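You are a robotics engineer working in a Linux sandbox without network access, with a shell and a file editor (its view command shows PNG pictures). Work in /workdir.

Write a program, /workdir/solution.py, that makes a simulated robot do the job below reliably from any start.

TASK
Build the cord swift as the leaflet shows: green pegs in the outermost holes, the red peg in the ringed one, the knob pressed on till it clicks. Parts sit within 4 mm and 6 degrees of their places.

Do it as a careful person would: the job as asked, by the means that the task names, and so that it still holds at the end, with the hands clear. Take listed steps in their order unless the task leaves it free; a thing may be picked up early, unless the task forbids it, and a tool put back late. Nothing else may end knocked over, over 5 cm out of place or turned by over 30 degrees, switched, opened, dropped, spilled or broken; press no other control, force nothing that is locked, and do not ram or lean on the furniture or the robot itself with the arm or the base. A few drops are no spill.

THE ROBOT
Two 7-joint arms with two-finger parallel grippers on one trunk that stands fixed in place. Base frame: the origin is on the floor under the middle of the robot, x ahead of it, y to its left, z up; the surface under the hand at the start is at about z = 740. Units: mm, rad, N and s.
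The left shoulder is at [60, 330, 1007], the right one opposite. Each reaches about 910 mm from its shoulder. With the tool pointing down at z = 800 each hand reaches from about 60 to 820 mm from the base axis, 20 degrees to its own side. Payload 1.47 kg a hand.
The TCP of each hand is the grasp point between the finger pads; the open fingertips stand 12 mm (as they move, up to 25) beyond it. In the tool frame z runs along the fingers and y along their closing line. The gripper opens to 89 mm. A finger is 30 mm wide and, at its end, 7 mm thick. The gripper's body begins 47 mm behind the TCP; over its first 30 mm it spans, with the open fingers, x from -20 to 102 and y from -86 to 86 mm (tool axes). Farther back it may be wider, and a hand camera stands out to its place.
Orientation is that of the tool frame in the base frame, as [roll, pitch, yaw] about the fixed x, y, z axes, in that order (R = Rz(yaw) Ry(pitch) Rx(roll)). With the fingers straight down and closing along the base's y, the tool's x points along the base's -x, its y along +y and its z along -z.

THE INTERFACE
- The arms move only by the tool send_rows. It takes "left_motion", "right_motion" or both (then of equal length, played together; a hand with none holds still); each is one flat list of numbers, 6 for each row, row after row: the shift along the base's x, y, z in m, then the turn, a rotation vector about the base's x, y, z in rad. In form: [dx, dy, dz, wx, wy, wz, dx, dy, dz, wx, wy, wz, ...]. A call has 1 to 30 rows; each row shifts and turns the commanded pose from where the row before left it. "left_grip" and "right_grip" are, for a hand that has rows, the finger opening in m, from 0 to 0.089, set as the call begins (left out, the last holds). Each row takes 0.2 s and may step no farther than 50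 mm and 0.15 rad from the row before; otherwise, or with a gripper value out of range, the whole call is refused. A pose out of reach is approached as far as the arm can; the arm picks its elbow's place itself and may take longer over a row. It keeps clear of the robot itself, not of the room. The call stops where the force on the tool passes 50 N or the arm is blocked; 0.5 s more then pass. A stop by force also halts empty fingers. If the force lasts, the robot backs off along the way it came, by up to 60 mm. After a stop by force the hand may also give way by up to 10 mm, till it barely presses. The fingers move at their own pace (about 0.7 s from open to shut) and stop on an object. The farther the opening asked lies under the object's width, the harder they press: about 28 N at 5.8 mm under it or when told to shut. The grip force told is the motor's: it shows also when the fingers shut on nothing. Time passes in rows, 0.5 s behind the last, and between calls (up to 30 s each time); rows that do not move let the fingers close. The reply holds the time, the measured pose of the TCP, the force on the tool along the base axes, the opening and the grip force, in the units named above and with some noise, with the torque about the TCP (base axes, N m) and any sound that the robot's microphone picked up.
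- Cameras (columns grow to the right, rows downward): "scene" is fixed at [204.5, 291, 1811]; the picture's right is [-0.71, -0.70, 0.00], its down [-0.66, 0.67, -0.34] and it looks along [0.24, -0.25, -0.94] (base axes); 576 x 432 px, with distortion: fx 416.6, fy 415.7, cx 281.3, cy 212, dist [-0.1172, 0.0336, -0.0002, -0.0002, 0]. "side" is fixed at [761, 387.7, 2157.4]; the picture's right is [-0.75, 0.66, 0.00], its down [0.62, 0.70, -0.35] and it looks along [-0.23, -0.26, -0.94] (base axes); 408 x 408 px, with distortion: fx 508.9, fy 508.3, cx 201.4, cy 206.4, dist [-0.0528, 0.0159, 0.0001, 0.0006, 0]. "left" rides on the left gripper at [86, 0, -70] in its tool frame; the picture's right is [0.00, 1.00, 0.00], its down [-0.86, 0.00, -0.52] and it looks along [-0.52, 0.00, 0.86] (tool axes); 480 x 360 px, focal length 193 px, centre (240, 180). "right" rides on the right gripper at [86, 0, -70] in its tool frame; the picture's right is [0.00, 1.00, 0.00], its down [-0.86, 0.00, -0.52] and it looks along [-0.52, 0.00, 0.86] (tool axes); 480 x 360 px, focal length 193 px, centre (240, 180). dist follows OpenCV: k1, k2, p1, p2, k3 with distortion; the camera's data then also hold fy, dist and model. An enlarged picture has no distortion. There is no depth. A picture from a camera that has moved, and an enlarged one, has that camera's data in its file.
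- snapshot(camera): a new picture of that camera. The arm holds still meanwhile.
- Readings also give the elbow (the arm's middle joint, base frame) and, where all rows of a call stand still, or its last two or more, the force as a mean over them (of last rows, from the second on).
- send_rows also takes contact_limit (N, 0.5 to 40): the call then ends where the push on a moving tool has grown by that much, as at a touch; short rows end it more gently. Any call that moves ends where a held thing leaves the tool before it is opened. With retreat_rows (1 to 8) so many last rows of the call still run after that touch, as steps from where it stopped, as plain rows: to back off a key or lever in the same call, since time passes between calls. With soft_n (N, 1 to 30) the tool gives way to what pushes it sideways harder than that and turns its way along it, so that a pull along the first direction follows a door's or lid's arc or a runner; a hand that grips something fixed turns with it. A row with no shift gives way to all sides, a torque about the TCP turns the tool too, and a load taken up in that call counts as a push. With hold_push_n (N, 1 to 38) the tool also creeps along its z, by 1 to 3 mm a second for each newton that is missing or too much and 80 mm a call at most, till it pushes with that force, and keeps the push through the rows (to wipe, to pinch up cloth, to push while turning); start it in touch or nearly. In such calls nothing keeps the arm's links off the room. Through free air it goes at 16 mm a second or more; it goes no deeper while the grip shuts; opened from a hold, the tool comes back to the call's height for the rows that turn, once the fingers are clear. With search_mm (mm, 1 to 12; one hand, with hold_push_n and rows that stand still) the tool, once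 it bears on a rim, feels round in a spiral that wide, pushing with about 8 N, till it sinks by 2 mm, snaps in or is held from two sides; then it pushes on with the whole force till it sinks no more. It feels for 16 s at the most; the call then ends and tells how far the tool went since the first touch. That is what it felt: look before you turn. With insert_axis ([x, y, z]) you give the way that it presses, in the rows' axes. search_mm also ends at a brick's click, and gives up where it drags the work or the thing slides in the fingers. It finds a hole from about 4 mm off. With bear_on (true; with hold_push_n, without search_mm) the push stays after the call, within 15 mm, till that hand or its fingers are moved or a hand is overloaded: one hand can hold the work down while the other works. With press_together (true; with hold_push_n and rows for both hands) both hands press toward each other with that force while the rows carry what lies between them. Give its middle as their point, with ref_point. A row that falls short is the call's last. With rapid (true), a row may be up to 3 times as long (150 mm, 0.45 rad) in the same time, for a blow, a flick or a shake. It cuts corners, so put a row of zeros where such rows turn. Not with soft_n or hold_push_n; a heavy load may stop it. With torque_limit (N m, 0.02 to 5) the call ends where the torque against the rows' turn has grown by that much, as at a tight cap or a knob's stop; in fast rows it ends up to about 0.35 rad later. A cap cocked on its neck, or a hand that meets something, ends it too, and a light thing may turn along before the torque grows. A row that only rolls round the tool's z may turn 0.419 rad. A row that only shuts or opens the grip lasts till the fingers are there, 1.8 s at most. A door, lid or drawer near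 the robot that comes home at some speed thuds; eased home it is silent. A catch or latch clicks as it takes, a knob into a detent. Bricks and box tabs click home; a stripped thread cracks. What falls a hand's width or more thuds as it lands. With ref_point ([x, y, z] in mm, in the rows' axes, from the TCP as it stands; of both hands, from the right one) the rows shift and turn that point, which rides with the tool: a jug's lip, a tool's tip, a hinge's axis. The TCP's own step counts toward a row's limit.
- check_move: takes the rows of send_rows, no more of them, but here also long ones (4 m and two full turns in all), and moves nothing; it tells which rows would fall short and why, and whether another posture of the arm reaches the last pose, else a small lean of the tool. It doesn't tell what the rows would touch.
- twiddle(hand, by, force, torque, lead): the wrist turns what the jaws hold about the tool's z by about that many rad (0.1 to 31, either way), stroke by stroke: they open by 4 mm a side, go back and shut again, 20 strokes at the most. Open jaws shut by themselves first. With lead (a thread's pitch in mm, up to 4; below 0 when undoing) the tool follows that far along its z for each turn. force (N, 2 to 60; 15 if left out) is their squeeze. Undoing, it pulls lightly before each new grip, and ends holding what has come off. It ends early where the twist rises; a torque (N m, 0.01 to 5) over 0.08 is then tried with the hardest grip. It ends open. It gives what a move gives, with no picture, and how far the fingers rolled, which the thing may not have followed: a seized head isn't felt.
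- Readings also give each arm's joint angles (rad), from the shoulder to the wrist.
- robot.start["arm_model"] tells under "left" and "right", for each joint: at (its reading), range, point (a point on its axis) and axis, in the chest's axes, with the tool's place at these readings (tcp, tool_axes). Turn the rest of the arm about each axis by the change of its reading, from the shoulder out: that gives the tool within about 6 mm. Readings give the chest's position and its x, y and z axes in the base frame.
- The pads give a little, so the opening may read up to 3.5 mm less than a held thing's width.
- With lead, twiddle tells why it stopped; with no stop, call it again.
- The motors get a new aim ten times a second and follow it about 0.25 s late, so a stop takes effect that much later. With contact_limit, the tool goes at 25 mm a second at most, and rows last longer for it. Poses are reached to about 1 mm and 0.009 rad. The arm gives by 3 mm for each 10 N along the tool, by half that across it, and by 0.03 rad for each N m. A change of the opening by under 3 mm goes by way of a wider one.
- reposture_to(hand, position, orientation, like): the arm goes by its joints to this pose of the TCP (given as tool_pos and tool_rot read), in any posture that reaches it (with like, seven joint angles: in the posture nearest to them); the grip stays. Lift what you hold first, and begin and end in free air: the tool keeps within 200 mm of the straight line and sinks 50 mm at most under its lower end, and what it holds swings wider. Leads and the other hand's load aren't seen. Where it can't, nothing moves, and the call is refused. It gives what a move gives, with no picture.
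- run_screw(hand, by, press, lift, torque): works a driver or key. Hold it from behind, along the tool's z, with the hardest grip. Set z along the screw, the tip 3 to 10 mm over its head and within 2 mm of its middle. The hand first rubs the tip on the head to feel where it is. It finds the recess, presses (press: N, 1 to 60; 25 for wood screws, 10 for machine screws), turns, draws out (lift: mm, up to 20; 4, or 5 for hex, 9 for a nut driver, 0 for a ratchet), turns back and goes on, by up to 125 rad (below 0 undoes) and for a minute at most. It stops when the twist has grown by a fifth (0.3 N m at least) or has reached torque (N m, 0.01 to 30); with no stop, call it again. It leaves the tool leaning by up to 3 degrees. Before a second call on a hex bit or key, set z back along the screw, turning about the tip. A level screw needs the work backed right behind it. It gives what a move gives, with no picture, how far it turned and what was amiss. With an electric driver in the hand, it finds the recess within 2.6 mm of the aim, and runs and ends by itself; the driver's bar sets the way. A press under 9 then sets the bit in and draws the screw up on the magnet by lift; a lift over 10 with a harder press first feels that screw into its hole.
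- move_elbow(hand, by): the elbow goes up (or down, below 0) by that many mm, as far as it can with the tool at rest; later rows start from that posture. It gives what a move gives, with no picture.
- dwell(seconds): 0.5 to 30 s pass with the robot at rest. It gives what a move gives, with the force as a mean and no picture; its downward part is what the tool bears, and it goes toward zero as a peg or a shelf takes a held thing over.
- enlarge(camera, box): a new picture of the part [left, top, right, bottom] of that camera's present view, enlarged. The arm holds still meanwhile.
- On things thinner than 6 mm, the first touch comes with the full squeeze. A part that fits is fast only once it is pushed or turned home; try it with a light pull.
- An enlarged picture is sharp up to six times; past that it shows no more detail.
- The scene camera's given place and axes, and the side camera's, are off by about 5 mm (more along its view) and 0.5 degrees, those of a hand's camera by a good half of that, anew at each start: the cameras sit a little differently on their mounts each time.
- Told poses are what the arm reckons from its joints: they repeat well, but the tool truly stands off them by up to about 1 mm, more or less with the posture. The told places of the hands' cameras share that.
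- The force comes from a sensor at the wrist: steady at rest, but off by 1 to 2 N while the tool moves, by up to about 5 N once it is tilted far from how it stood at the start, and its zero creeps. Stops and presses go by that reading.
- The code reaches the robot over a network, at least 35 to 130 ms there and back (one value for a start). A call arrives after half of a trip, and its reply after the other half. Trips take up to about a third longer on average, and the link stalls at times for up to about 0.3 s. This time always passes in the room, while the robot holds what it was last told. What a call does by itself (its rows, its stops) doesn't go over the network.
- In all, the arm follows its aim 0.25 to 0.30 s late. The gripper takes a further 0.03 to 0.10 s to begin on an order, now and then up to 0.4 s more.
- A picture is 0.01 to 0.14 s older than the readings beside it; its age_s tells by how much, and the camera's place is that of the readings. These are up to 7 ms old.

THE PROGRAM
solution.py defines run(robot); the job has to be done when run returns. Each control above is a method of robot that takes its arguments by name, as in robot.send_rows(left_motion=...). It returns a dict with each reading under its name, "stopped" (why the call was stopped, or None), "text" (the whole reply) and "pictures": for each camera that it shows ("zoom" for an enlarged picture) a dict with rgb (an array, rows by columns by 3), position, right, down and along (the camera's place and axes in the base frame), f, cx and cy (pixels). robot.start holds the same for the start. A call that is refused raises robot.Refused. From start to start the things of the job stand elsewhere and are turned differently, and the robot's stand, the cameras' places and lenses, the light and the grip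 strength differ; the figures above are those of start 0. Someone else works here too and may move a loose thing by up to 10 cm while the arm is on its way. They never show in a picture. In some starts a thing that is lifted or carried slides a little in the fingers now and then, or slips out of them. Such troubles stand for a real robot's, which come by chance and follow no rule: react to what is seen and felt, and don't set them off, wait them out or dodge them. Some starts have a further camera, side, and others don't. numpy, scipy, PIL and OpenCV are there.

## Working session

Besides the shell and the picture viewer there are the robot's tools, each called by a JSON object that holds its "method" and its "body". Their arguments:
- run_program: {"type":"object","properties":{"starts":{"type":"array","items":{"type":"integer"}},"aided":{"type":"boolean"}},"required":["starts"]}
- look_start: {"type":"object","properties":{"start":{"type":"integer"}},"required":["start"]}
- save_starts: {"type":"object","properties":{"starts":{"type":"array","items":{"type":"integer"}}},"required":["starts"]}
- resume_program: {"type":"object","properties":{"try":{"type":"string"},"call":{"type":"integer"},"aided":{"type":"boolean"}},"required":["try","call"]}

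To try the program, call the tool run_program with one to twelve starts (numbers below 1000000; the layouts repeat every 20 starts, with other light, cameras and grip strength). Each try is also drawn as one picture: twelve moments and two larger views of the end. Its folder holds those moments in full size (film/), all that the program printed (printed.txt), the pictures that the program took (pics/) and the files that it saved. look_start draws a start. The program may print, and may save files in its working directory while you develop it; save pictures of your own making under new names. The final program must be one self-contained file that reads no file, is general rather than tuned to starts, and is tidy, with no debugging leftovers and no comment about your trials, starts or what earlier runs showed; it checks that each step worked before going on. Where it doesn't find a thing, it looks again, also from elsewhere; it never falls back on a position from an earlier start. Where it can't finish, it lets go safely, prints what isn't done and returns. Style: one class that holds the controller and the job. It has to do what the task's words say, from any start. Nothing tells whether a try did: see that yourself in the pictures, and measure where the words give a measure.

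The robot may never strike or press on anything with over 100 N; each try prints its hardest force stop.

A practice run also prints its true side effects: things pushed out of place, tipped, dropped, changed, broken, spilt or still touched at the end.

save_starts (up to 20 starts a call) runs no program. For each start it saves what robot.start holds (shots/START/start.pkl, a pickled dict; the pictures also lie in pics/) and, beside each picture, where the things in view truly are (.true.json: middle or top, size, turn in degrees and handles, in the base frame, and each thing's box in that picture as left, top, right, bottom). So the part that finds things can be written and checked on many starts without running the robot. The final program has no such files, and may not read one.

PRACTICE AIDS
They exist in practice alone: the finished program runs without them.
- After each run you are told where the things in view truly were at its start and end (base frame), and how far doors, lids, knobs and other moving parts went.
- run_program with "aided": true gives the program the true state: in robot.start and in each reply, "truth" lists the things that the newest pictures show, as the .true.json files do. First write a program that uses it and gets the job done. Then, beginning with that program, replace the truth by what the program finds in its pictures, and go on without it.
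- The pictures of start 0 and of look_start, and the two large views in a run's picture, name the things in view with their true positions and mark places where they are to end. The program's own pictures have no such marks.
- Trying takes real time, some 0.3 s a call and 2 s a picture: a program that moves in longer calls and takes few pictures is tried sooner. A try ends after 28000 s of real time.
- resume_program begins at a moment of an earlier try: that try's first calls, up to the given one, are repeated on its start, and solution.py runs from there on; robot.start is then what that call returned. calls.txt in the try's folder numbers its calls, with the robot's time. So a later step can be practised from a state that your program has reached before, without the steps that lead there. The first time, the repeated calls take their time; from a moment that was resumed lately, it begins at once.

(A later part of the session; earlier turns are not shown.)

```bash
cd /workdir && cat part2.py
```

```text
# ---------------------------------------------------------------- finding things on the table

CELL = 3.0
CELLS = np.dstack(np.meshgrid(np.arange(150, 1250, CELL), np.arange(-750, 750, CELL), indexing="ij"))


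def silhouette(view, pose, solids):
    mask = np.zeros(view.rgb.shape[:2], np.uint8)
    for solid in solids:
        cv2.fillConvexPoly(mask, np.rint(hull(view, solid, pose)[1]).astype(np.int32), 1)
    return mask


def colours(view):
    """For each colour, how well every pixel matches it; and which pixels the gripper leaves free."""
    if view.colours is None:
        free = np.float32(~np.any([silhouette(view, *cover) for cover in view.covers], axis=0))
        free = cv2.erode(free, np.ones((7, 7)), borderType=cv2.BORDER_CONSTANT, borderValue=0)
        rgb = cv2.GaussianBlur(view.rgb, (0, 0), 0.6) + 4
        ahead = rgb[(free > 0) & ((np.indices(free.shape)[0] < view.centre[1]) | (view.focal > 250))]
        blue = ahead[:, 2] / ahead[:, 0]
        r, g, b = np.moveaxis(np.log(rgb / np.median(ahead[blue > 0.87 * np.percentile(blue, 92)], axis=0)), -1, 0)
        features = np.dstack([r - b, r - g, (r + g + b) / 3])
        view.colours = {"free": free}
        for name, ranges in COLOURS.items():
            low, high = np.float32(ranges).T
            inside = np.minimum(features - low, high - features) / np.float32([0.15, 0.08, 0.15])
            view.colours[name] = (inside.min(2) + 1).clip(0, 1) * free
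    return view.colours


def sample(view, image, points):
    return cv2.remap(image, project(view, points)[0].astype(np.float32), None, cv2.INTER_LINEAR)


def from_above(views, colour, height):
    """A map of where a colour lies at a height. Any view that sees the table through a cell clears it."""
    cells = np.dstack([CELLS, np.full(CELLS.shape[:2], height)])
    layers = [sample(view, np.dstack([colours(view)[name] for name in (colour, "free", "table")]), cells)
              for view in views]
    match, free, table = np.moveaxis(np.array(layers), -1, 0)
    return table.max(0) if colour == "table" else match.sum(0) / (free.sum(0) + 0.01) * (1 - table.max(0))


def footprint(pose, size, margin):
    """The cells of the map within a margin of a rectangle."""
    local = (CELLS - pose[:2, 3]) @ upright(yaw=heading(pose))[:2, :2]
    return (np.abs(local) < np.asarray(size[:2]) / 2 + margin).all(-1)


def patches(evidence, size, is_round, count):
    """The places where a patch of that length and width stands out most from its surroundings, with their scores."""
    reach = np.ceil((np.hypot(*size[:2]) / 2 + 12) / CELL)
    offsets = np.dstack(np.mgrid[-reach:reach + 1, -reach:reach + 1]) * CELL
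    yaws = [0] if is_round else np.arange(0, np.pi, 14 / size[0]) - np.pi / 2
    scores = []
    for yaw in yaws:
        along, across = np.moveaxis(np.abs(offsets @ upright(yaw=yaw)[:2, :2]), -1, 0)
        if is_round:
            along = across = np.hypot(along, across)
        along, across = along - size[0] / 2, across - size[1] / 2
        inside, sides, ends = (along < 0) & (across < 0), np.abs(across - 6) < 4, np.abs(along - 7) < 5
        if not is_round:
            sides, ends = sides & (along < 0), ends & (across < 0)
        kernel = inside / inside.sum() - 0.5 * sides / sides.sum() - 0.5 * ends / ends.sum()
        scores.append(cv2.filter2D(evidence, -1, kernel, borderType=cv2.BORDER_CONSTANT))
    best, turn = np.max(scores, axis=0), np.argmax(scores, axis=0)
    found = []
    for _ in range(count):
        cell = np.unravel_index(np.argmax(best), best.shape)
        found.append((upright(*CELLS[cell], TABLE, yaws[turn[cell]]), best[cell]))
        best[footprint(found[-1][0], size, 8)] = 0
    return found


# ---------------------------------------------------------------- finding a part that lies anyhow

def laid(form):
    """The pose of a round part on its side, with its middle over the origin and its top toward x."""
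    return upright(z=form.size[0] / 2) @ frame(turn=(0, np.pi / 2, 0)) @ inv(form.middle)


def on_side(form, pose):
    return form.is_round and lean(pose) > 0.7


def stance(form, pose):
    """The frame under the middle of a part, whether it stands or lies; it is level if the part rests flat."""
    return pose @ inv(laid(form)) if on_side(form, pose) else pose


def askew(form, pose):
    base = stance(form, pose)
    return lean(base) > 0.01 or abs(base[2, 3] - TABLE) > 1


def rested(form, pose):
    """The nearest pose in which a part rests flat on the table."""
    base = stance(form, levelled(form, pose) if on_side(form, pose) else pose)
    flat = upright(*(pose @ form.middle)[:2, 3], TABLE, heading(base))
    return flat @ laid(form) if on_side(form, pose) else flat


def levelled(form, pose):
    """The same pose with the part turned about its own axis till its y is level."""
    up = pose[2, :3]
    turn = (0, 0, np.arctan2(-up[1], -up[0])) if form.is_round else (np.arctan2(-up[1], up[2]), 0, 0)
    return pose @ form.middle @ frame(turn=turn) @ inv(form.middle)


def lookalikes(form, pose):
    """The poses in which a part fills about the same room as in this one."""
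    if not form.is_round:
        turns = [(k * np.pi / 2, 0, 0) for k in range(4)]
    elif form.size[2] > 1.5 * form.size[0]:
        turns = [(0, 0, 0), (0, np.pi, 0)]
    else:
        turns = [(0, 0, 0), (0, np.pi, 0), *lathe((1.0, 0), (2.1, 0), corners=5)]
    return [pose @ form.middle @ frame(turn=turn) @ inv(form.middle) for turn in turns]


def traces(view, colour, table, things):
    """Three layers: where a view shows a colour, where that can't come from the room or the things (pairs of shape
    and pose), and how high the things rise that may hide something."""
    match = colours(view)[colour]
    pixels = np.dstack(np.indices(match.shape)[::-1])
    eye = inv(table.pose) @ view.pose
    rays = np.dstack([(pixels - view.centre) / view.focal, np.ones(match.shape)]) @ eye[:3, :3].T
    ground = eye[:2, 3] + rays[..., :2] * eye[2, 3] / np.maximum(-rays[..., 2:], 0.01)
    telling = colours(view)["free"] * ((np.abs(ground) < table.size / 2 - 8).all(-1) | (colour in ("green", "red")))
    tops = np.zeros_like(match)
    for form, pose in things:
        mask = silhouette(view, pose, form.solids) > 0
        alike = colour in (form.colour, "steel") or match[mask].sum() > 0.2 * mask.sum()
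        printed = form is SHAPES["leaflet"]
        margin = round(view.focal / (40 if alike and printed else 150))
        mask = cv2.dilate(np.uint8(mask), np.ones((2 * margin + 1,) * 2)) > 0
        telling[mask] *= not (alike or printed)
        tops[mask] = np.maximum(tops[mask], apply(pose, form.corners)[:, 2].max())
    return np.dstack([cv2.GaussianBlur(match, (0, 0), view.focal / 300), telling, tops])


def hunt(form, views, table, things, places):
    """From poses scattered round some places, climbs to the one in which a shape best covers the traces of its
    colour; low poses are the likelier ones. Returns it with its score."""
    random = np.random.default_rng(0)
    images = [traces(view, form.colour, table, things) for view in views]
    body = (form.skin - form.middle[:3, 3]) * (1 - np.minimum(0.35, 9 / form.size))
    body = body[random.permutation(len(body))[:40]]

    def score(poses):
        points = apply(poses, body)
        votes, voters = 0, 1.5
        for view, image in zip(views, images):
            match, telling, top = np.moveaxis(sample(view, image, points), -1, 0)
            weight = telling * np.maximum(match, points[..., 2] > top)
            votes, voters = votes + (weight * match**2).mean(1), voters + weight.mean(1)
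        sunk = np.maximum(TABLE - points[..., 2].min(1), 0)
        return votes / voters * np.exp((TABLE - poses[:, 2, 3]) / 300 - sunk / 10)

    total = 30000
    lying, propped = random.random((2, total)) < 0.5
    pitch = lying * form.is_round * np.pi / 2 + propped * random.normal(0, 40 / form.size.max(), total)
    poses = frame(places[random.integers(len(places), size=total)] + random.normal(0, (15, 15, 0), (total, 3)),
                  Rotation.from_euler("yz", np.c_[pitch, random.uniform(0, 2 * np.pi, total)]).as_rotvec())
    poses[:, 2, 3] += np.abs(poses[:, 2, :3]) @ form.size / 2 + propped * np.abs(random.normal(0, 30, total))
    scores = np.concatenate([score(some) for some in np.split(poses, 10)])
    for kept, spread in zip(np.geomspace(800, 100, 90).astype(int), np.geomspace(10, 1, 90)):
        best = np.argsort(-scores)[:kept]
        poses, scores = poses[best], scores[best]
        steps = random.normal(0, spread, (kept, 6)) * (random.random((kept, 6)) < 0.5)
        trial = poses @ frame(steps[:, :3], steps[:, 3:] * 2 / form.size.max())
        tried = score(trial)
        poses[tried > scores], scores = trial[tried > scores], np.maximum(tried, scores)
    return poses[np.argmax(scores)] @ inv(form.middle), scores.max()
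```

```bash
cd /workdir && cat part3.py
```

```text
# ---------------------------------------------------------------- reach and clearance

def obstacle(faces, pose):
    """The planes round a thing in the base frame; it counts as solid down to the floor."""
    planes = faces @ inv(pose)
    return np.delete(planes, np.argmin(planes[:, 2]), axis=0)


def clearances(points, obstacles):
    """For each set of points, its least distance from each obstacle."""
    planes = np.float32(obstacles).transpose(1, 0, 2)
    points = np.float32(points)
    return reduce(np.maximum, (points @ plane[:, :3].T + plane[:, 3] for plane in planes)).min(-2)


def crowding(points, obstacles):
    """For each set of points, a cost for coming near the obstacles; infinite where it may touch one."""
    gaps = clearances(points + (0, 0, 3), obstacles)
    return np.where(gaps < 1.5, np.inf, np.maximum(25 - gaps, 0) ** 2 / 150 + np.maximum(4 - gaps, 0) ** 2).sum(-1)


def strain(hand, poses, leeway=0):
    """How awkward tool poses are for an arm with its elbow up; infinite where it can't take them, or where they come
    too near the other, parked arm. With leeway, the limits are a little wider."""
    def unit(v):
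        return v / norm(v, axis=-1, keepdims=True)

    def dot(a, b):
        return (a * b).sum(-1, keepdims=True)

    axis = poses[..., :3, 2]
    flange = poses[..., :3, 3] - 247 * axis - SHOULDER[hand]
    forearm = outward = unit(flange * (1, 1, 0))
    for _ in range(3):
        offset = unit(forearm - dot(forearm, axis) * axis)
        wrist = flange - 76 * offset
        reach = norm(wrist, axis=-1, keepdims=True)
        corner = np.arccos(np.clip((reach**2 + 351**2 - 298**2) / (2 * 351 * reach), -1, 1))
        slope = np.arcsin(wrist[..., 2:] / reach) - corner - 0.22
        forearm = unit(wrist * (1, 1, 0)) * np.cos(slope) + np.sin(slope) * (0, 0, 1)
    bend = np.arccos(dot(forearm, axis))
    twist = np.abs(np.arctan2(dot(offset, poses[..., :3, 1]), dot(offset, poses[..., :3, 0])))
    beside = SHOULDER[hand] + flange - PARK[hand] * (1, -1, 1)
    apart = np.hypot(np.maximum(beside[..., :1] - 60, 0), np.maximum(beside[..., 1:2] * SIDE[hand], 0))
    cost = (np.maximum(np.abs(reach - 395) - 195, 0) / 30) ** 2 + (np.maximum(0.7 - bend, 0) / 0.3) ** 2 + twist**2 / 4
    possible = ((np.abs(reach - 395) < 245 + 5 * leeway) & (bend > 0.28 - 0.08 * leeway) & (twist < 2.2 + 0.6 * leeway)
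                & (dot(offset, outward) > 0.2 - 0.2 * leeway) & (apart > 150 - 20 * leeway))
    return np.where(possible, cost + (np.maximum(220 - apart, 0) / 40) ** 2, np.inf)[..., 0]


@cache
def hand_skin(width):
    """Points all over the gripper, its camera and the wrist, in the tool frame."""
    beside = [box((76, 106), (-14, 14), (-100, -68)), box((-58, -27), (-18, 18), (-122, -85))]
    wrist = box_skin(box((-48, 48), (-52, 52), (-330, -110)), 30)
    return np.vstack([*map(box_skin, gripper_solids(width) + beside), wrist])


def pinch(x, height, tilt, width):
    """The tool pose that grips a part of that width at x, with the fingers' lowest point at a height."""
    back = 13 * np.clip(tilt / 0.6, -1, 1)
    drop = (13 - abs(back)) * abs(np.sin(tilt)) + 3.4 * (1 - np.cos(tilt))
    return tool_pose((x, 0, height + drop), 0, tilt) @ frame((back, 0, -finger_tip(width)))


@cache
def grasps(name, sideways):
    """Tool poses on a part, by kind of grasp and by turn that leaves the part looking the same; and the kinds' costs.
    Sideways grasps are for a round part that lies on its side."""
    form = SHAPES[name]
    length, width, height = form.size
    if sideways:
        offsets = np.linspace(8 - height / 2, height / 2 - 8, 2 * int(height / 28) + 1) * (height > 28)
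        kinds = [(inv(laid(form)) @ upright(yaw=end) @ pinch(x, level, tilt, width),
                  1 + abs(tilt) + (x / 35) ** 2 + (level > 0))
                 for x, tilt, end, level in product(offsets, (-0.5, -0.25, 0, 0.3, 0.55, 0.8, 1.05), (0, np.pi),
                                                    (-8, 0.5) if width < 20 else (3,))]
    else:
        offsets = [0] + [s * x for x in (20, 44, 56, 70, 90, 110, 140) for s in (1, -1) if x < length / 2 - 15]
        kinds = [(pinch(x, STEPS[name].fingers + up, tilt, width),
                  max(3 * tilt, -8 * tilt) + (x / 35) ** 2 + 1.5 * (x > 0) + up / 4)
                 for x, tilt, up in product(offsets, (-0.3, 0, 0.15, 0.3, 0.45, 0.6, 0.8),
                                            (0, 12) if height > 50 else (0,))]
    turns = np.array([upright(yaw=yaw) for yaw in np.arange(0, 2 * np.pi, np.pi / 12 if form.is_round else np.pi)])
    poses, costs = zip(*kinds)
    return turns @ np.array(poses)[:, None], np.array(costs)


def grasp_costs(tools, opening, obstacles, failures):
    """For each hand, what these tool poses cost. The fingers have to close level and the camera has to stay high;
    poses near one at which the hand has failed cost more."""
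    costs = np.array([np.maximum(strain(hand, tools), strain(hand, raised(tools, 1.5 * HOVER))) for hand in SIDE])
    roll = np.abs(tools[..., 2, 1])
    lookout = tools[..., 2, :3] @ CAMERA
    costs += np.where((roll < 0.35) & (lookout > -15), 30 * roll**2 + (np.minimum(lookout - 40, 0) / 25) ** 2, np.inf)
    for hand, pose in failures:
        costs[list(SIDE).index(hand)] += 8 * np.exp(-(((tools - pose) * (1, 1, 1, 0.015)) ** 2).sum((-1, -2)))
    usable = np.isfinite(costs).any(0)
    if usable.any():
        near = obstacles[clearances(tools[usable][:, :3, 3] * (1, 1, 0), obstacles) < 330]
        costs[:, usable] += np.concatenate([crowding(apply(some, hand_skin(opening)), near)
                                            for some in np.array_split(tools[usable], usable.sum() // 50 + 1)])
    return costs


def line(hand, start, end, step=35.0, twist=0.0):
    """Tool poses along a straight line, turning the way round that keeps the wrist off its stops."""
    first = bearing(hand, start) + twist + wrap(tool_yaw(start) - bearing(hand, start) - twist)
    last = bearing(hand, end) + wrap(tool_yaw(end) - bearing(hand, end))
    slant = upright(yaw=-first) @ start
    swing = rotation_between(slant, upright(yaw=-last) @ end)
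    slant[:3, 3] = 0
    count = int(max(norm((end - start)[:3, 3]) / step, np.hypot(last - first, norm(swing)) / 0.12)) + 1
    return [upright(*(start + (end - start) * t)[:3, 3], first + (last - first) * t) @ frame(turn=swing * t) @ slant
            for t in np.arange(1, count + 1) / count]


def spots(table, spacing, turns):
    """Upright poses all over the table."""
    xs, ys = (np.arange(-size / 2 + 30, size / 2 - 30, spacing) for size in table.size)
    grid = np.array(list(product(xs, ys, turns)))
    return table.pose @ frame(grid * (1, 1, 0), grid * (0, 0, 1))


def plan(name, poses):
    """Points round a thing, let down to the floor so that only distances to the sides count."""
    return apply(poses, SHAPES[name].rim) * (1, 1, 0) + (0, 0, TABLE - 60)


def before(name, poses):
    """Those of the poses whose parts go on before this one."""
    earlier = list(STEPS)[:list(STEPS).index(name)]
    return {part: pose for part, pose in poses.items() if part in earlier}
```

```bash
cd /workdir && sed -n 1,340p part4.py
```

```text
# ---------------------------------------------------------------- the controller and the job

class SwiftBuilder:
    """Finds the parts with the hand cameras, plans where to build, and puts the swift together step by step.
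    A step that goes wrong raises RuntimeError; the table is then surveyed again and the step tried anew."""

    def __init__(self, robot):
        self.robot = robot
        self.state = robot.start
        self.mount = {}  # how each hand's camera sits off its told pose
        self.table = None
        self.site = None  # where the pale foot is to lie
        self.pose = {}
        self.built = []
        self.handled = set()  # parts that may lie anyhow after a mishap
        self.held = None
        self.heard = ""
        self.aim = None  # the hand at work and the pose that it is bound for
        self.failures = []
        self.tries = Counter()

    # ------------------------------------------------------------ moving

    def tool(self, hand):
        pose = frame(self.state[f"{hand}_tool_pos"])
        pose[:3, :3] = Rotation.from_euler("xyz", self.state[f"{hand}_tool_rot"]).as_matrix()
        return pose

    def width(self, hand):
        return self.state[f"{hand}_width"]

    def send(self, hand, path, grip=None, **options):
        """Plays tool poses from where the tool stands; tells whether it got to the last one."""
        if grip is not None:
            options[f"{hand}_grip"] = grip / 1000
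        poses = [self.tool(hand), *path]
        rows = [np.r_[(b - a)[:3, 3] / 1000, rotation_between(a, b)] for a, b in zip(poses, path)]
        for first in range(0, len(rows), 30):
            chunk = rows[first:first + 30]
            self.state = self.robot.send_rows(**{f"{hand}_motion": np.ravel(chunk).tolist()}, **options)
            self.heard += "".join(row for row in self.state["text"].splitlines() if row.startswith("heard"))
            if self.held and self.width(self.held.hand) < self.held.width - 5:
                name, self.held = self.held.name, None
                raise RuntimeError(f"the {name} has slipped out of the fingers")
            if self.state["stopped"] or norm((self.tool(hand) - poses[first + len(chunk)])[:3, 3]) > 8:
                return False
        return True

    def move(self, hand, goal, step=35.0, grip=None):
        """Moves straight through free air."""
        for _ in range(3):
            twist = SIDE[hand] * self.state[f"{hand}_joint angles"][6]
            if self.send(hand, line(hand, self.tool(hand), goal, step, twist), grip):
                return
            if "force" in (self.state["stopped"] or "") or norm(self.state[f"{hand}_ft_force"]) > 15:
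                break
        raise RuntimeError(f"the {hand} arm did not get where it was sent")

    def reposture(self, hand, pose, joints):
        """Goes by the joints to a pose, in the posture nearest to the given one."""
        orientation = Rotation.from_matrix(pose[:3, :3]).as_euler("xyz").tolist()
        self.state = self.robot.reposture_to(hand=hand, position=pose[:3, 3].tolist(), orientation=orientation,
                                             like=[float(angle) for angle in joints])
        if norm((self.tool(hand) - pose)[:3, 3]) > 15:
            raise RuntimeError(f"the {hand} arm did not get into its posture")

    def mind_elbow(self, hand):
        """Takes the twist out of the upper arm, which would swing the elbow out toward the wall."""
        joints, pose = self.state[f"{hand}_joint angles"], self.tool(hand)
        if abs(joints[2]) > 0.3:
            turn = -SIDE[hand] * bearing(hand, pose @ frame((0, 0, -247)))
            self.reposture(hand, pose, [turn, joints[1], 0, *joints[3:]])

    def feel(self, hand, goal, limit, step=4.0):
        """Moves slowly till the tool meets a force; returns how far it stands over the goal."""
        self.send(hand, line(hand, self.tool(hand), goal, step), contact_limit=limit)
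        return (self.tool(hand) - goal)[2, 3]

    def wiggle(self, hand, radius, **options):
        """Rubs round in a small circle, so that a part that bears on an edge finds its way in."""
        circle = lathe((radius, 0), corners=8)
        self.send(hand, [frame(shift) @ self.tool(hand) for shift in (*circle, circle[0], (0, 0, 0))], **options)

    def upthrust(self, hand):
        self.send(hand, [self.tool(hand)] * 3)
        return self.state[f"{hand}_ft_force"][2]

    def grip(self, hand, width):
        self.send(hand, [self.tool(hand)] * 4, width)

    def travel(self, hand, goal, grip=None):
        """Goes to a pose by the lowest way on which the hand and its load keep well clear of everything."""
        self.aim = hand, goal
        other, = set(SIDE) - {hand}
        if norm(self.tool(other)[:3, 3] - PARK[other]) > 30:
            self.park(other)
        start = self.tool(hand)
        points = hand_skin(round(max(self.width(hand), grip or 0)))
        if self.held:
            points = np.vstack([points, apply(self.held.pose, SHAPES[self.held.name].skin)])
        obstacles = self.obstacles(self.pose)
        routes = []
        for height in np.arange(min(start[2, 3], goal[2, 3]), 1100, 25):
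            a, b = (raised(pose, max(height - pose[2, 3], 0)) for pose in (start, goal))
            hub = [frame((480, 120 * SIDE[hand], max(a[2, 3], b[2, 3])) - pose[:3, 3]) @ pose for pose in (a, b)]
            for stops in ([a, b], [a, *hub, b]):
                path = np.array([a] + [pose for ends in zip(stops, stops[1:]) for pose in line(hand, *ends, 25)])
                if np.isfinite(strain(hand, path, 1)).all():
                    routes.append((crowding(apply(path, points), obstacles).sum() + height / 100 + len(stops), stops))
        cost, stops = min(routes, key=lambda route: route[0], default=(np.inf, []))
        if not np.isfinite(cost):
            raise RuntimeError(f"there is no clear way for the {hand} hand")
        if not np.allclose(start, stops[0]):
            self.move(hand, stops[0], 20)
        for last, stop in zip(stops, [*stops[1:], goal]):
            if not np.allclose(last, stop):
                self.mind_elbow(hand)
                self.move(hand, stop, grip=grip)

    def park(self, hand):
        """Takes a hand up in front of its shoulder, out of the other's way."""
        pose = self.tool(hand)
        if pose[2, 3] < 950:
            self.send(hand, line(hand, pose, raised(pose, 960 - pose[2, 3]), 20))
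        if norm(pose[:3, 3] - PARK[hand]) > 5:
            self.reposture(hand, tool_pose(PARK[hand]), PARKED_JOINTS)

    def unfold(self, hand):
        """Brings an arm from its start to a posture with the camera outward and the elbow over the shoulder."""
        pose, side = self.tool(hand), SIDE[hand]
        if abs(pose[1, 3]) > 350:
            turn = bearing(hand, pose)
            back = frame((-40 * np.cos(turn), -40 * np.sin(turn), 0)) @ pose
            ahead = upright(yaw=-turn) @ pose
            ahead[:3, 3] = PARK[hand]
            for stop in (back, raised(back, PARK[hand][2] - back[2, 3]), ahead):
                self.move(hand, stop)
        else:
            self.move(hand, raised(pose, 1080 - pose[2, 3]))
        if hand == "left":
            self.mind_elbow(hand)
        self.move(hand, tool_pose((400, 280 * side, 1100)))
        self.move(hand, tool_pose((550, 280 * side, 1100)))
        self.reposture(hand, tool_pose((585, 290 * side, 1100)), [0.08, 0.18, 0, 1.44, 0, 1.52, 0.07])

    # ------------------------------------------------------------ seeing

    def look(self, hand, part=None):
        """A view from a hand's camera, or from an enlarged part of it."""
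        if part is None:
            picture = self.robot.snapshot(camera=hand)["pictures"][hand]
        else:
            picture = self.robot.enlarge(camera=hand, box=part)["pictures"]["zoom"]
        pose = frame(picture["position"])
        pose[:3, :3] = Rotation.from_matrix(np.c_[picture["right"], picture["down"], picture["along"]]).as_matrix()
        return SimpleNamespace(rgb=np.float32(picture["rgb"]), pose=pose @ self.mount.get(hand, np.eye(4)),
                               focal=picture["f"], centre=np.array([picture["cx"], picture["cy"]]) - 0.5,
                               colours=None, covers=[(self.tool(hand), gripper_solids(self.width(hand)))])

    def look_closely(self, hand, points):
        """A plain view, and an enlarged one of what lies round some points."""
        plain = self.look(hand)
        pixels, depth = project(plain, points)
        reach = 18 * plain.focal / depth[:, None]
        low, high = (pixels - reach).min(0), (pixels + reach).max(0)
        half = np.clip(((high - low) / (8, 6)).max(), 14, 40) * np.array([4, 3])
        middle = np.clip((low + high) / 2, half, plain.rgb.shape[1::-1] - half)
        return [plain, self.look(hand, [round(edge) for edge in (*middle - half, *middle + half)])]

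    def calibrate(self, hand):
        """Finds how a camera really sits on its mount, from where it sees the open fingers."""
        for x, y, tilt in ((560, 270, 0.5), (600, 150, 0.5), (560, 100, 0.75)):
            self.move(hand, tool_pose((x, y * SIDE[hand], 1080), 0, tilt), grip=OPEN)
            self.grip(hand, OPEN)
            views = [self.look(hand, part) for part in ([80, 190, 200, 280], [280, 190, 400, 280])]
            tool = seen = self.tool(hand)
            for view in views:
                view.covers = [(tool, [box((-20, 20), (36 * s, 64 * s), (-60, -20)) for s in (1, -1)])]
            basis = tool @ frame(CAMERA, (0, -0.8, 0)) @ frame((0, 0, 100))
            for sigma in ((4, 4, 6, FIXED, FIXED, FIXED), (1, 1, 1, 0.005, 0.005, 0.005)):
                seen, share = fit_outline(open_fingers(), seen, basis, sigma, views, [])
            if share > 0.7:
                self.mount[hand] = inv(views[0].pose) @ tool @ inv(seen) @ views[0].pose
                return
        raise RuntimeError(f"the {hand} camera could not be calibrated")

    def tour(self, points=None):
        """Views of the table from both hands, enlarged round some points if there are any. After each failure they
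        are taken from a little elsewhere."""
        aside = 45 * (len(self.failures) % 3)
        views = []
        for hand, side in SIDE.items():
            for x, y, tilt in ((420 + aside, 300, 0.1), (590, 285 - aside, 0.55), (620, 40 + aside, 0.65), (520, 50, 0.2)):
                self.move(hand, tool_pose((x, y * side, 1090), 0, tilt), grip=OPEN)
                views.append(self.look(hand) if points is None else self.look_closely(hand, points)[1])
            self.park(hand)
        return views

    def covers(self, without=()):
        return [(pose, SHAPES[name].solids) for name, pose in self.pose.items()
                if name not in without and name != "leaflet"]

    def fit(self, name, pose, views, spread, loose=FIXED):
        """Fits a part's outline from a pose that may be off by spread in plan and by loose in height."""
        form = SHAPES[name]
        base = stance(form, pose)
        x, y, z = np.ptp(apply(inv(base) @ pose, form.corners), axis=0) / 2
        sigma = spread, spread, loose, loose / max(y, z), loose / max(x, z), spread / max(x, y)
        return fit_outline(form, pose, base, sigma, views, self.covers([name]))

    def track(self, support, views, spread=4.0, turn=0.03):
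        """Fits the feet or the arms anew as one cross; the rest moves along. Returns the outline's share found."""
        cross = [name for name in self.built if name.split()[-1] == support.split()[-1]]
        was = self.pose[support]
        local = {name: inv(was) @ self.pose[name] for name in cross}
        form = shape([apply(local[name], solid) for name in cross for solid in SHAPES[name].solids],
                     lines=[ring(apply(local[name], edge.corners), 1) for name in cross
                            for edge in SHAPES[name].lines if edge.facing > 0 and edge.window is None])
        riders = [name for name in self.built if list(STEPS).index(name) >= list(STEPS).index(cross[0])]
        pose, share = fit_outline(form, was, was, (spread, spread, FIXED, FIXED, FIXED, turn), views,
                                  self.covers(cross))
        for name in self.built if share > 0.35 else ():
            self.pose[name] = (pose @ inv(was) if name in riders else frame((pose - was)[:3, 3])) @ self.pose[name]
        return share

    # ------------------------------------------------------------ surveying

    def survey(self):
        """Looks over the whole table, checks what is built, and finds everything else."""
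        views = self.tour()
        if len(self.built) < 2:
            self.built, self.site = [], None
        for name, spread, turn in (("pale foot", 8, 0.06), ("pale arm", 3, 0.25)):
            if name in self.built:
                self.track(name, views, spread, turn)
        for name in ("knob", *PEGS):
            if name in self.built and self.fit(name, self.pose[name], views, 2)[1] < 0.3:
                self.built.remove(name)
        self.find_all(views)
        for name in self.to_do():
            if name in self.handled or name not in self.pose:
                self.search(name, views)

    def find_all(self, views):
        """Finds the table, the leaflet, the block and the parts that lie flat."""
        top = cv2.morphologyEx(np.uint8(from_above(views, "table", TABLE) > 0.5), cv2.MORPH_OPEN, np.ones((5, 5)))
        if self.table is None:
            _, labels, stats, _ = cv2.connectedComponentsWithStats(top)
            middle, size, angle = cv2.minAreaRect(np.float32(CELLS[labels == 1 + np.argmax(stats[1:, 4])]))
            quarters = round(angle / 90)
            self.table = SimpleNamespace(pose=upright(*middle, TABLE, np.radians(angle - 90 * quarters)),
                                         size=np.roll(size, quarters))
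        unclaimed = footprint(self.table.pose, self.table.size, 0)
        block = self.pose.get("block")
        self.pose = {name: pose for name, pose in self.pose.items() if name in (*self.built, "leaflet")}
        strip = from_above(views, "white", TABLE + 4) * np.roll(top, 15, axis=0) * unclaimed
        (front, score), = patches(strip, (420, 15 * CELL), False, 1)
        if score > 0.3:
            self.pose["leaflet"] = front @ upright(yaw=-np.pi / 2 * np.sign(heading(front))) @ upright(74)
        for name in sorted(("pale foot", "dark foot", "pale arm", "dark arm", "block", "spacer", "collar", "knob"),
                           key=self.handled.__contains__):
            for known, pose in self.pose.items():
                unclaimed &= ~footprint(pose, SHAPES[known].size, 3)
            if name not in self.built:
                self.find(name, views, unclaimed)
        if "dark arm" in self.pose and "dark arm" not in self.built:
            self.turn_toward("dark arm", views, "red", 80, 20)
        if "block" in self.pose:
            if block is None:
                self.turn_toward("block", views, "green", -120, 90)
            elif self.pose["block"][:3, 0] @ block[:3, 0] < 0:
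                self.pose["block"] = self.pose["block"] @ upright(yaw=np.pi)
            for name, x in IN_BLOCK.items():
                self.pose.setdefault(name, self.pose["block"] @ upright(x, 0, 8))

    def find(self, name, views, unclaimed):
        """Finds a thing that lies flat by its colour and size, then by its outline."""
        form = SHAPES[name]
        evidence = from_above(views, form.colour, TABLE + form.size[2] / 2) * unclaimed
        best = 0.1
        for pose, score in patches(evidence, form.size, form.is_round, 2):
            if score > 0.3:
                pose, share = self.fit(name, pose, views, 3)
                if score * share**2 > best:
                    best, self.pose[name] = score * share**2, pose

    def turn_toward(self, name, views, colour, x, height):
        """Turns a thing's frame end for end if the colour shows at -x rather than at x."""
        ends = [self.pose[name] @ upright(yaw=yaw) for yaw in (0, np.pi)]
        patch = box(np.arange(x - 12, x + 13, 3), np.arange(-12, 13, 3), (height,))
        self.pose[name] = max(ends, key=lambda pose: sum(
            sample(view, colours(view)[colour], apply(pose, patch)[None]).sum() for view in views))

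    def search(self, name, views):
        """Finds a part that may lie anyhow: it follows up the likeliest leads in enlarged views."""
        form = SHAPES[name]
        guesses = [self.pose.pop(name)] if name in self.pose else []
        if STEPS[name].support in self.built:
            guesses.append(self.goals(self.site)[name])
        things = [(SHAPES[known], pose) for known, pose in self.pose.items()]
        if "dark arm" in self.pose:
            things.append((RING, self.pose["dark arm"] @ upright(80, 0, 20)))
        hints = [(pose, self.fit(name, pose, views, 3, 3)[1] - 0.35) for pose in guesses]
        followed = []
        for _ in range(4):
            leads = [hunt(form, views, self.table, things + followed, spots(self.table, 15, [0])[:, :3, 3]), *hints]
            lead, score = max(leads, key=lambda lead: lead[1])
            if score < 0.08:
                return
            hints = [hint for hint in hints if hint[0] is not lead]
            followed.append((form, lead))
            middle, reach = (lead @ form.middle)[:3, 3], form.size.max() / 2 + 15
            close = self.tour(middle + box((-reach, reach), (-reach, reach), (0,)))
            found, _ = hunt(form, views + close, self.table, things + followed[:-1], np.array([[*middle[:2], TABLE]]))
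            poses = lookalikes(form, levelled(form, found))
            poses += [rested(form, pose) for pose in poses]
            poses += [pose for pose in guesses if norm((pose - lead)[:2, 3]) < reach]
            pose, share = max((self.fit(name, pose, close, 3, 3) for pose in poses),
                              key=lambda fit: fit[1] + 0.02 * fit[0][2, 2])
            if share > 0.5:
                self.pose[name] = self.settled(name, pose, close)
                if name == "dark arm":
                    self.turn_toward(name, close, "red", 80, 20)
                return

    def settled(self, name, pose, views):
        """A fitted pose made exact, if the part rests flat on the table."""
        form = SHAPES[name]
        pose, flat = levelled(form, pose) if on_side(form, pose) else pose, rested(form, pose)
        if np.abs(apply(flat, form.corners) - apply(pose, form.corners)).max() < 4:
            return self.fit(name, flat, views, 2)[0]
        return pose

    # ------------------------------------------------------------ planning

    def obstacles(self, poses, without=None):
        """The table's top, the walls behind it and to its left, the counter to its right, and the things."""
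        x, y = self.table.size / 2
```

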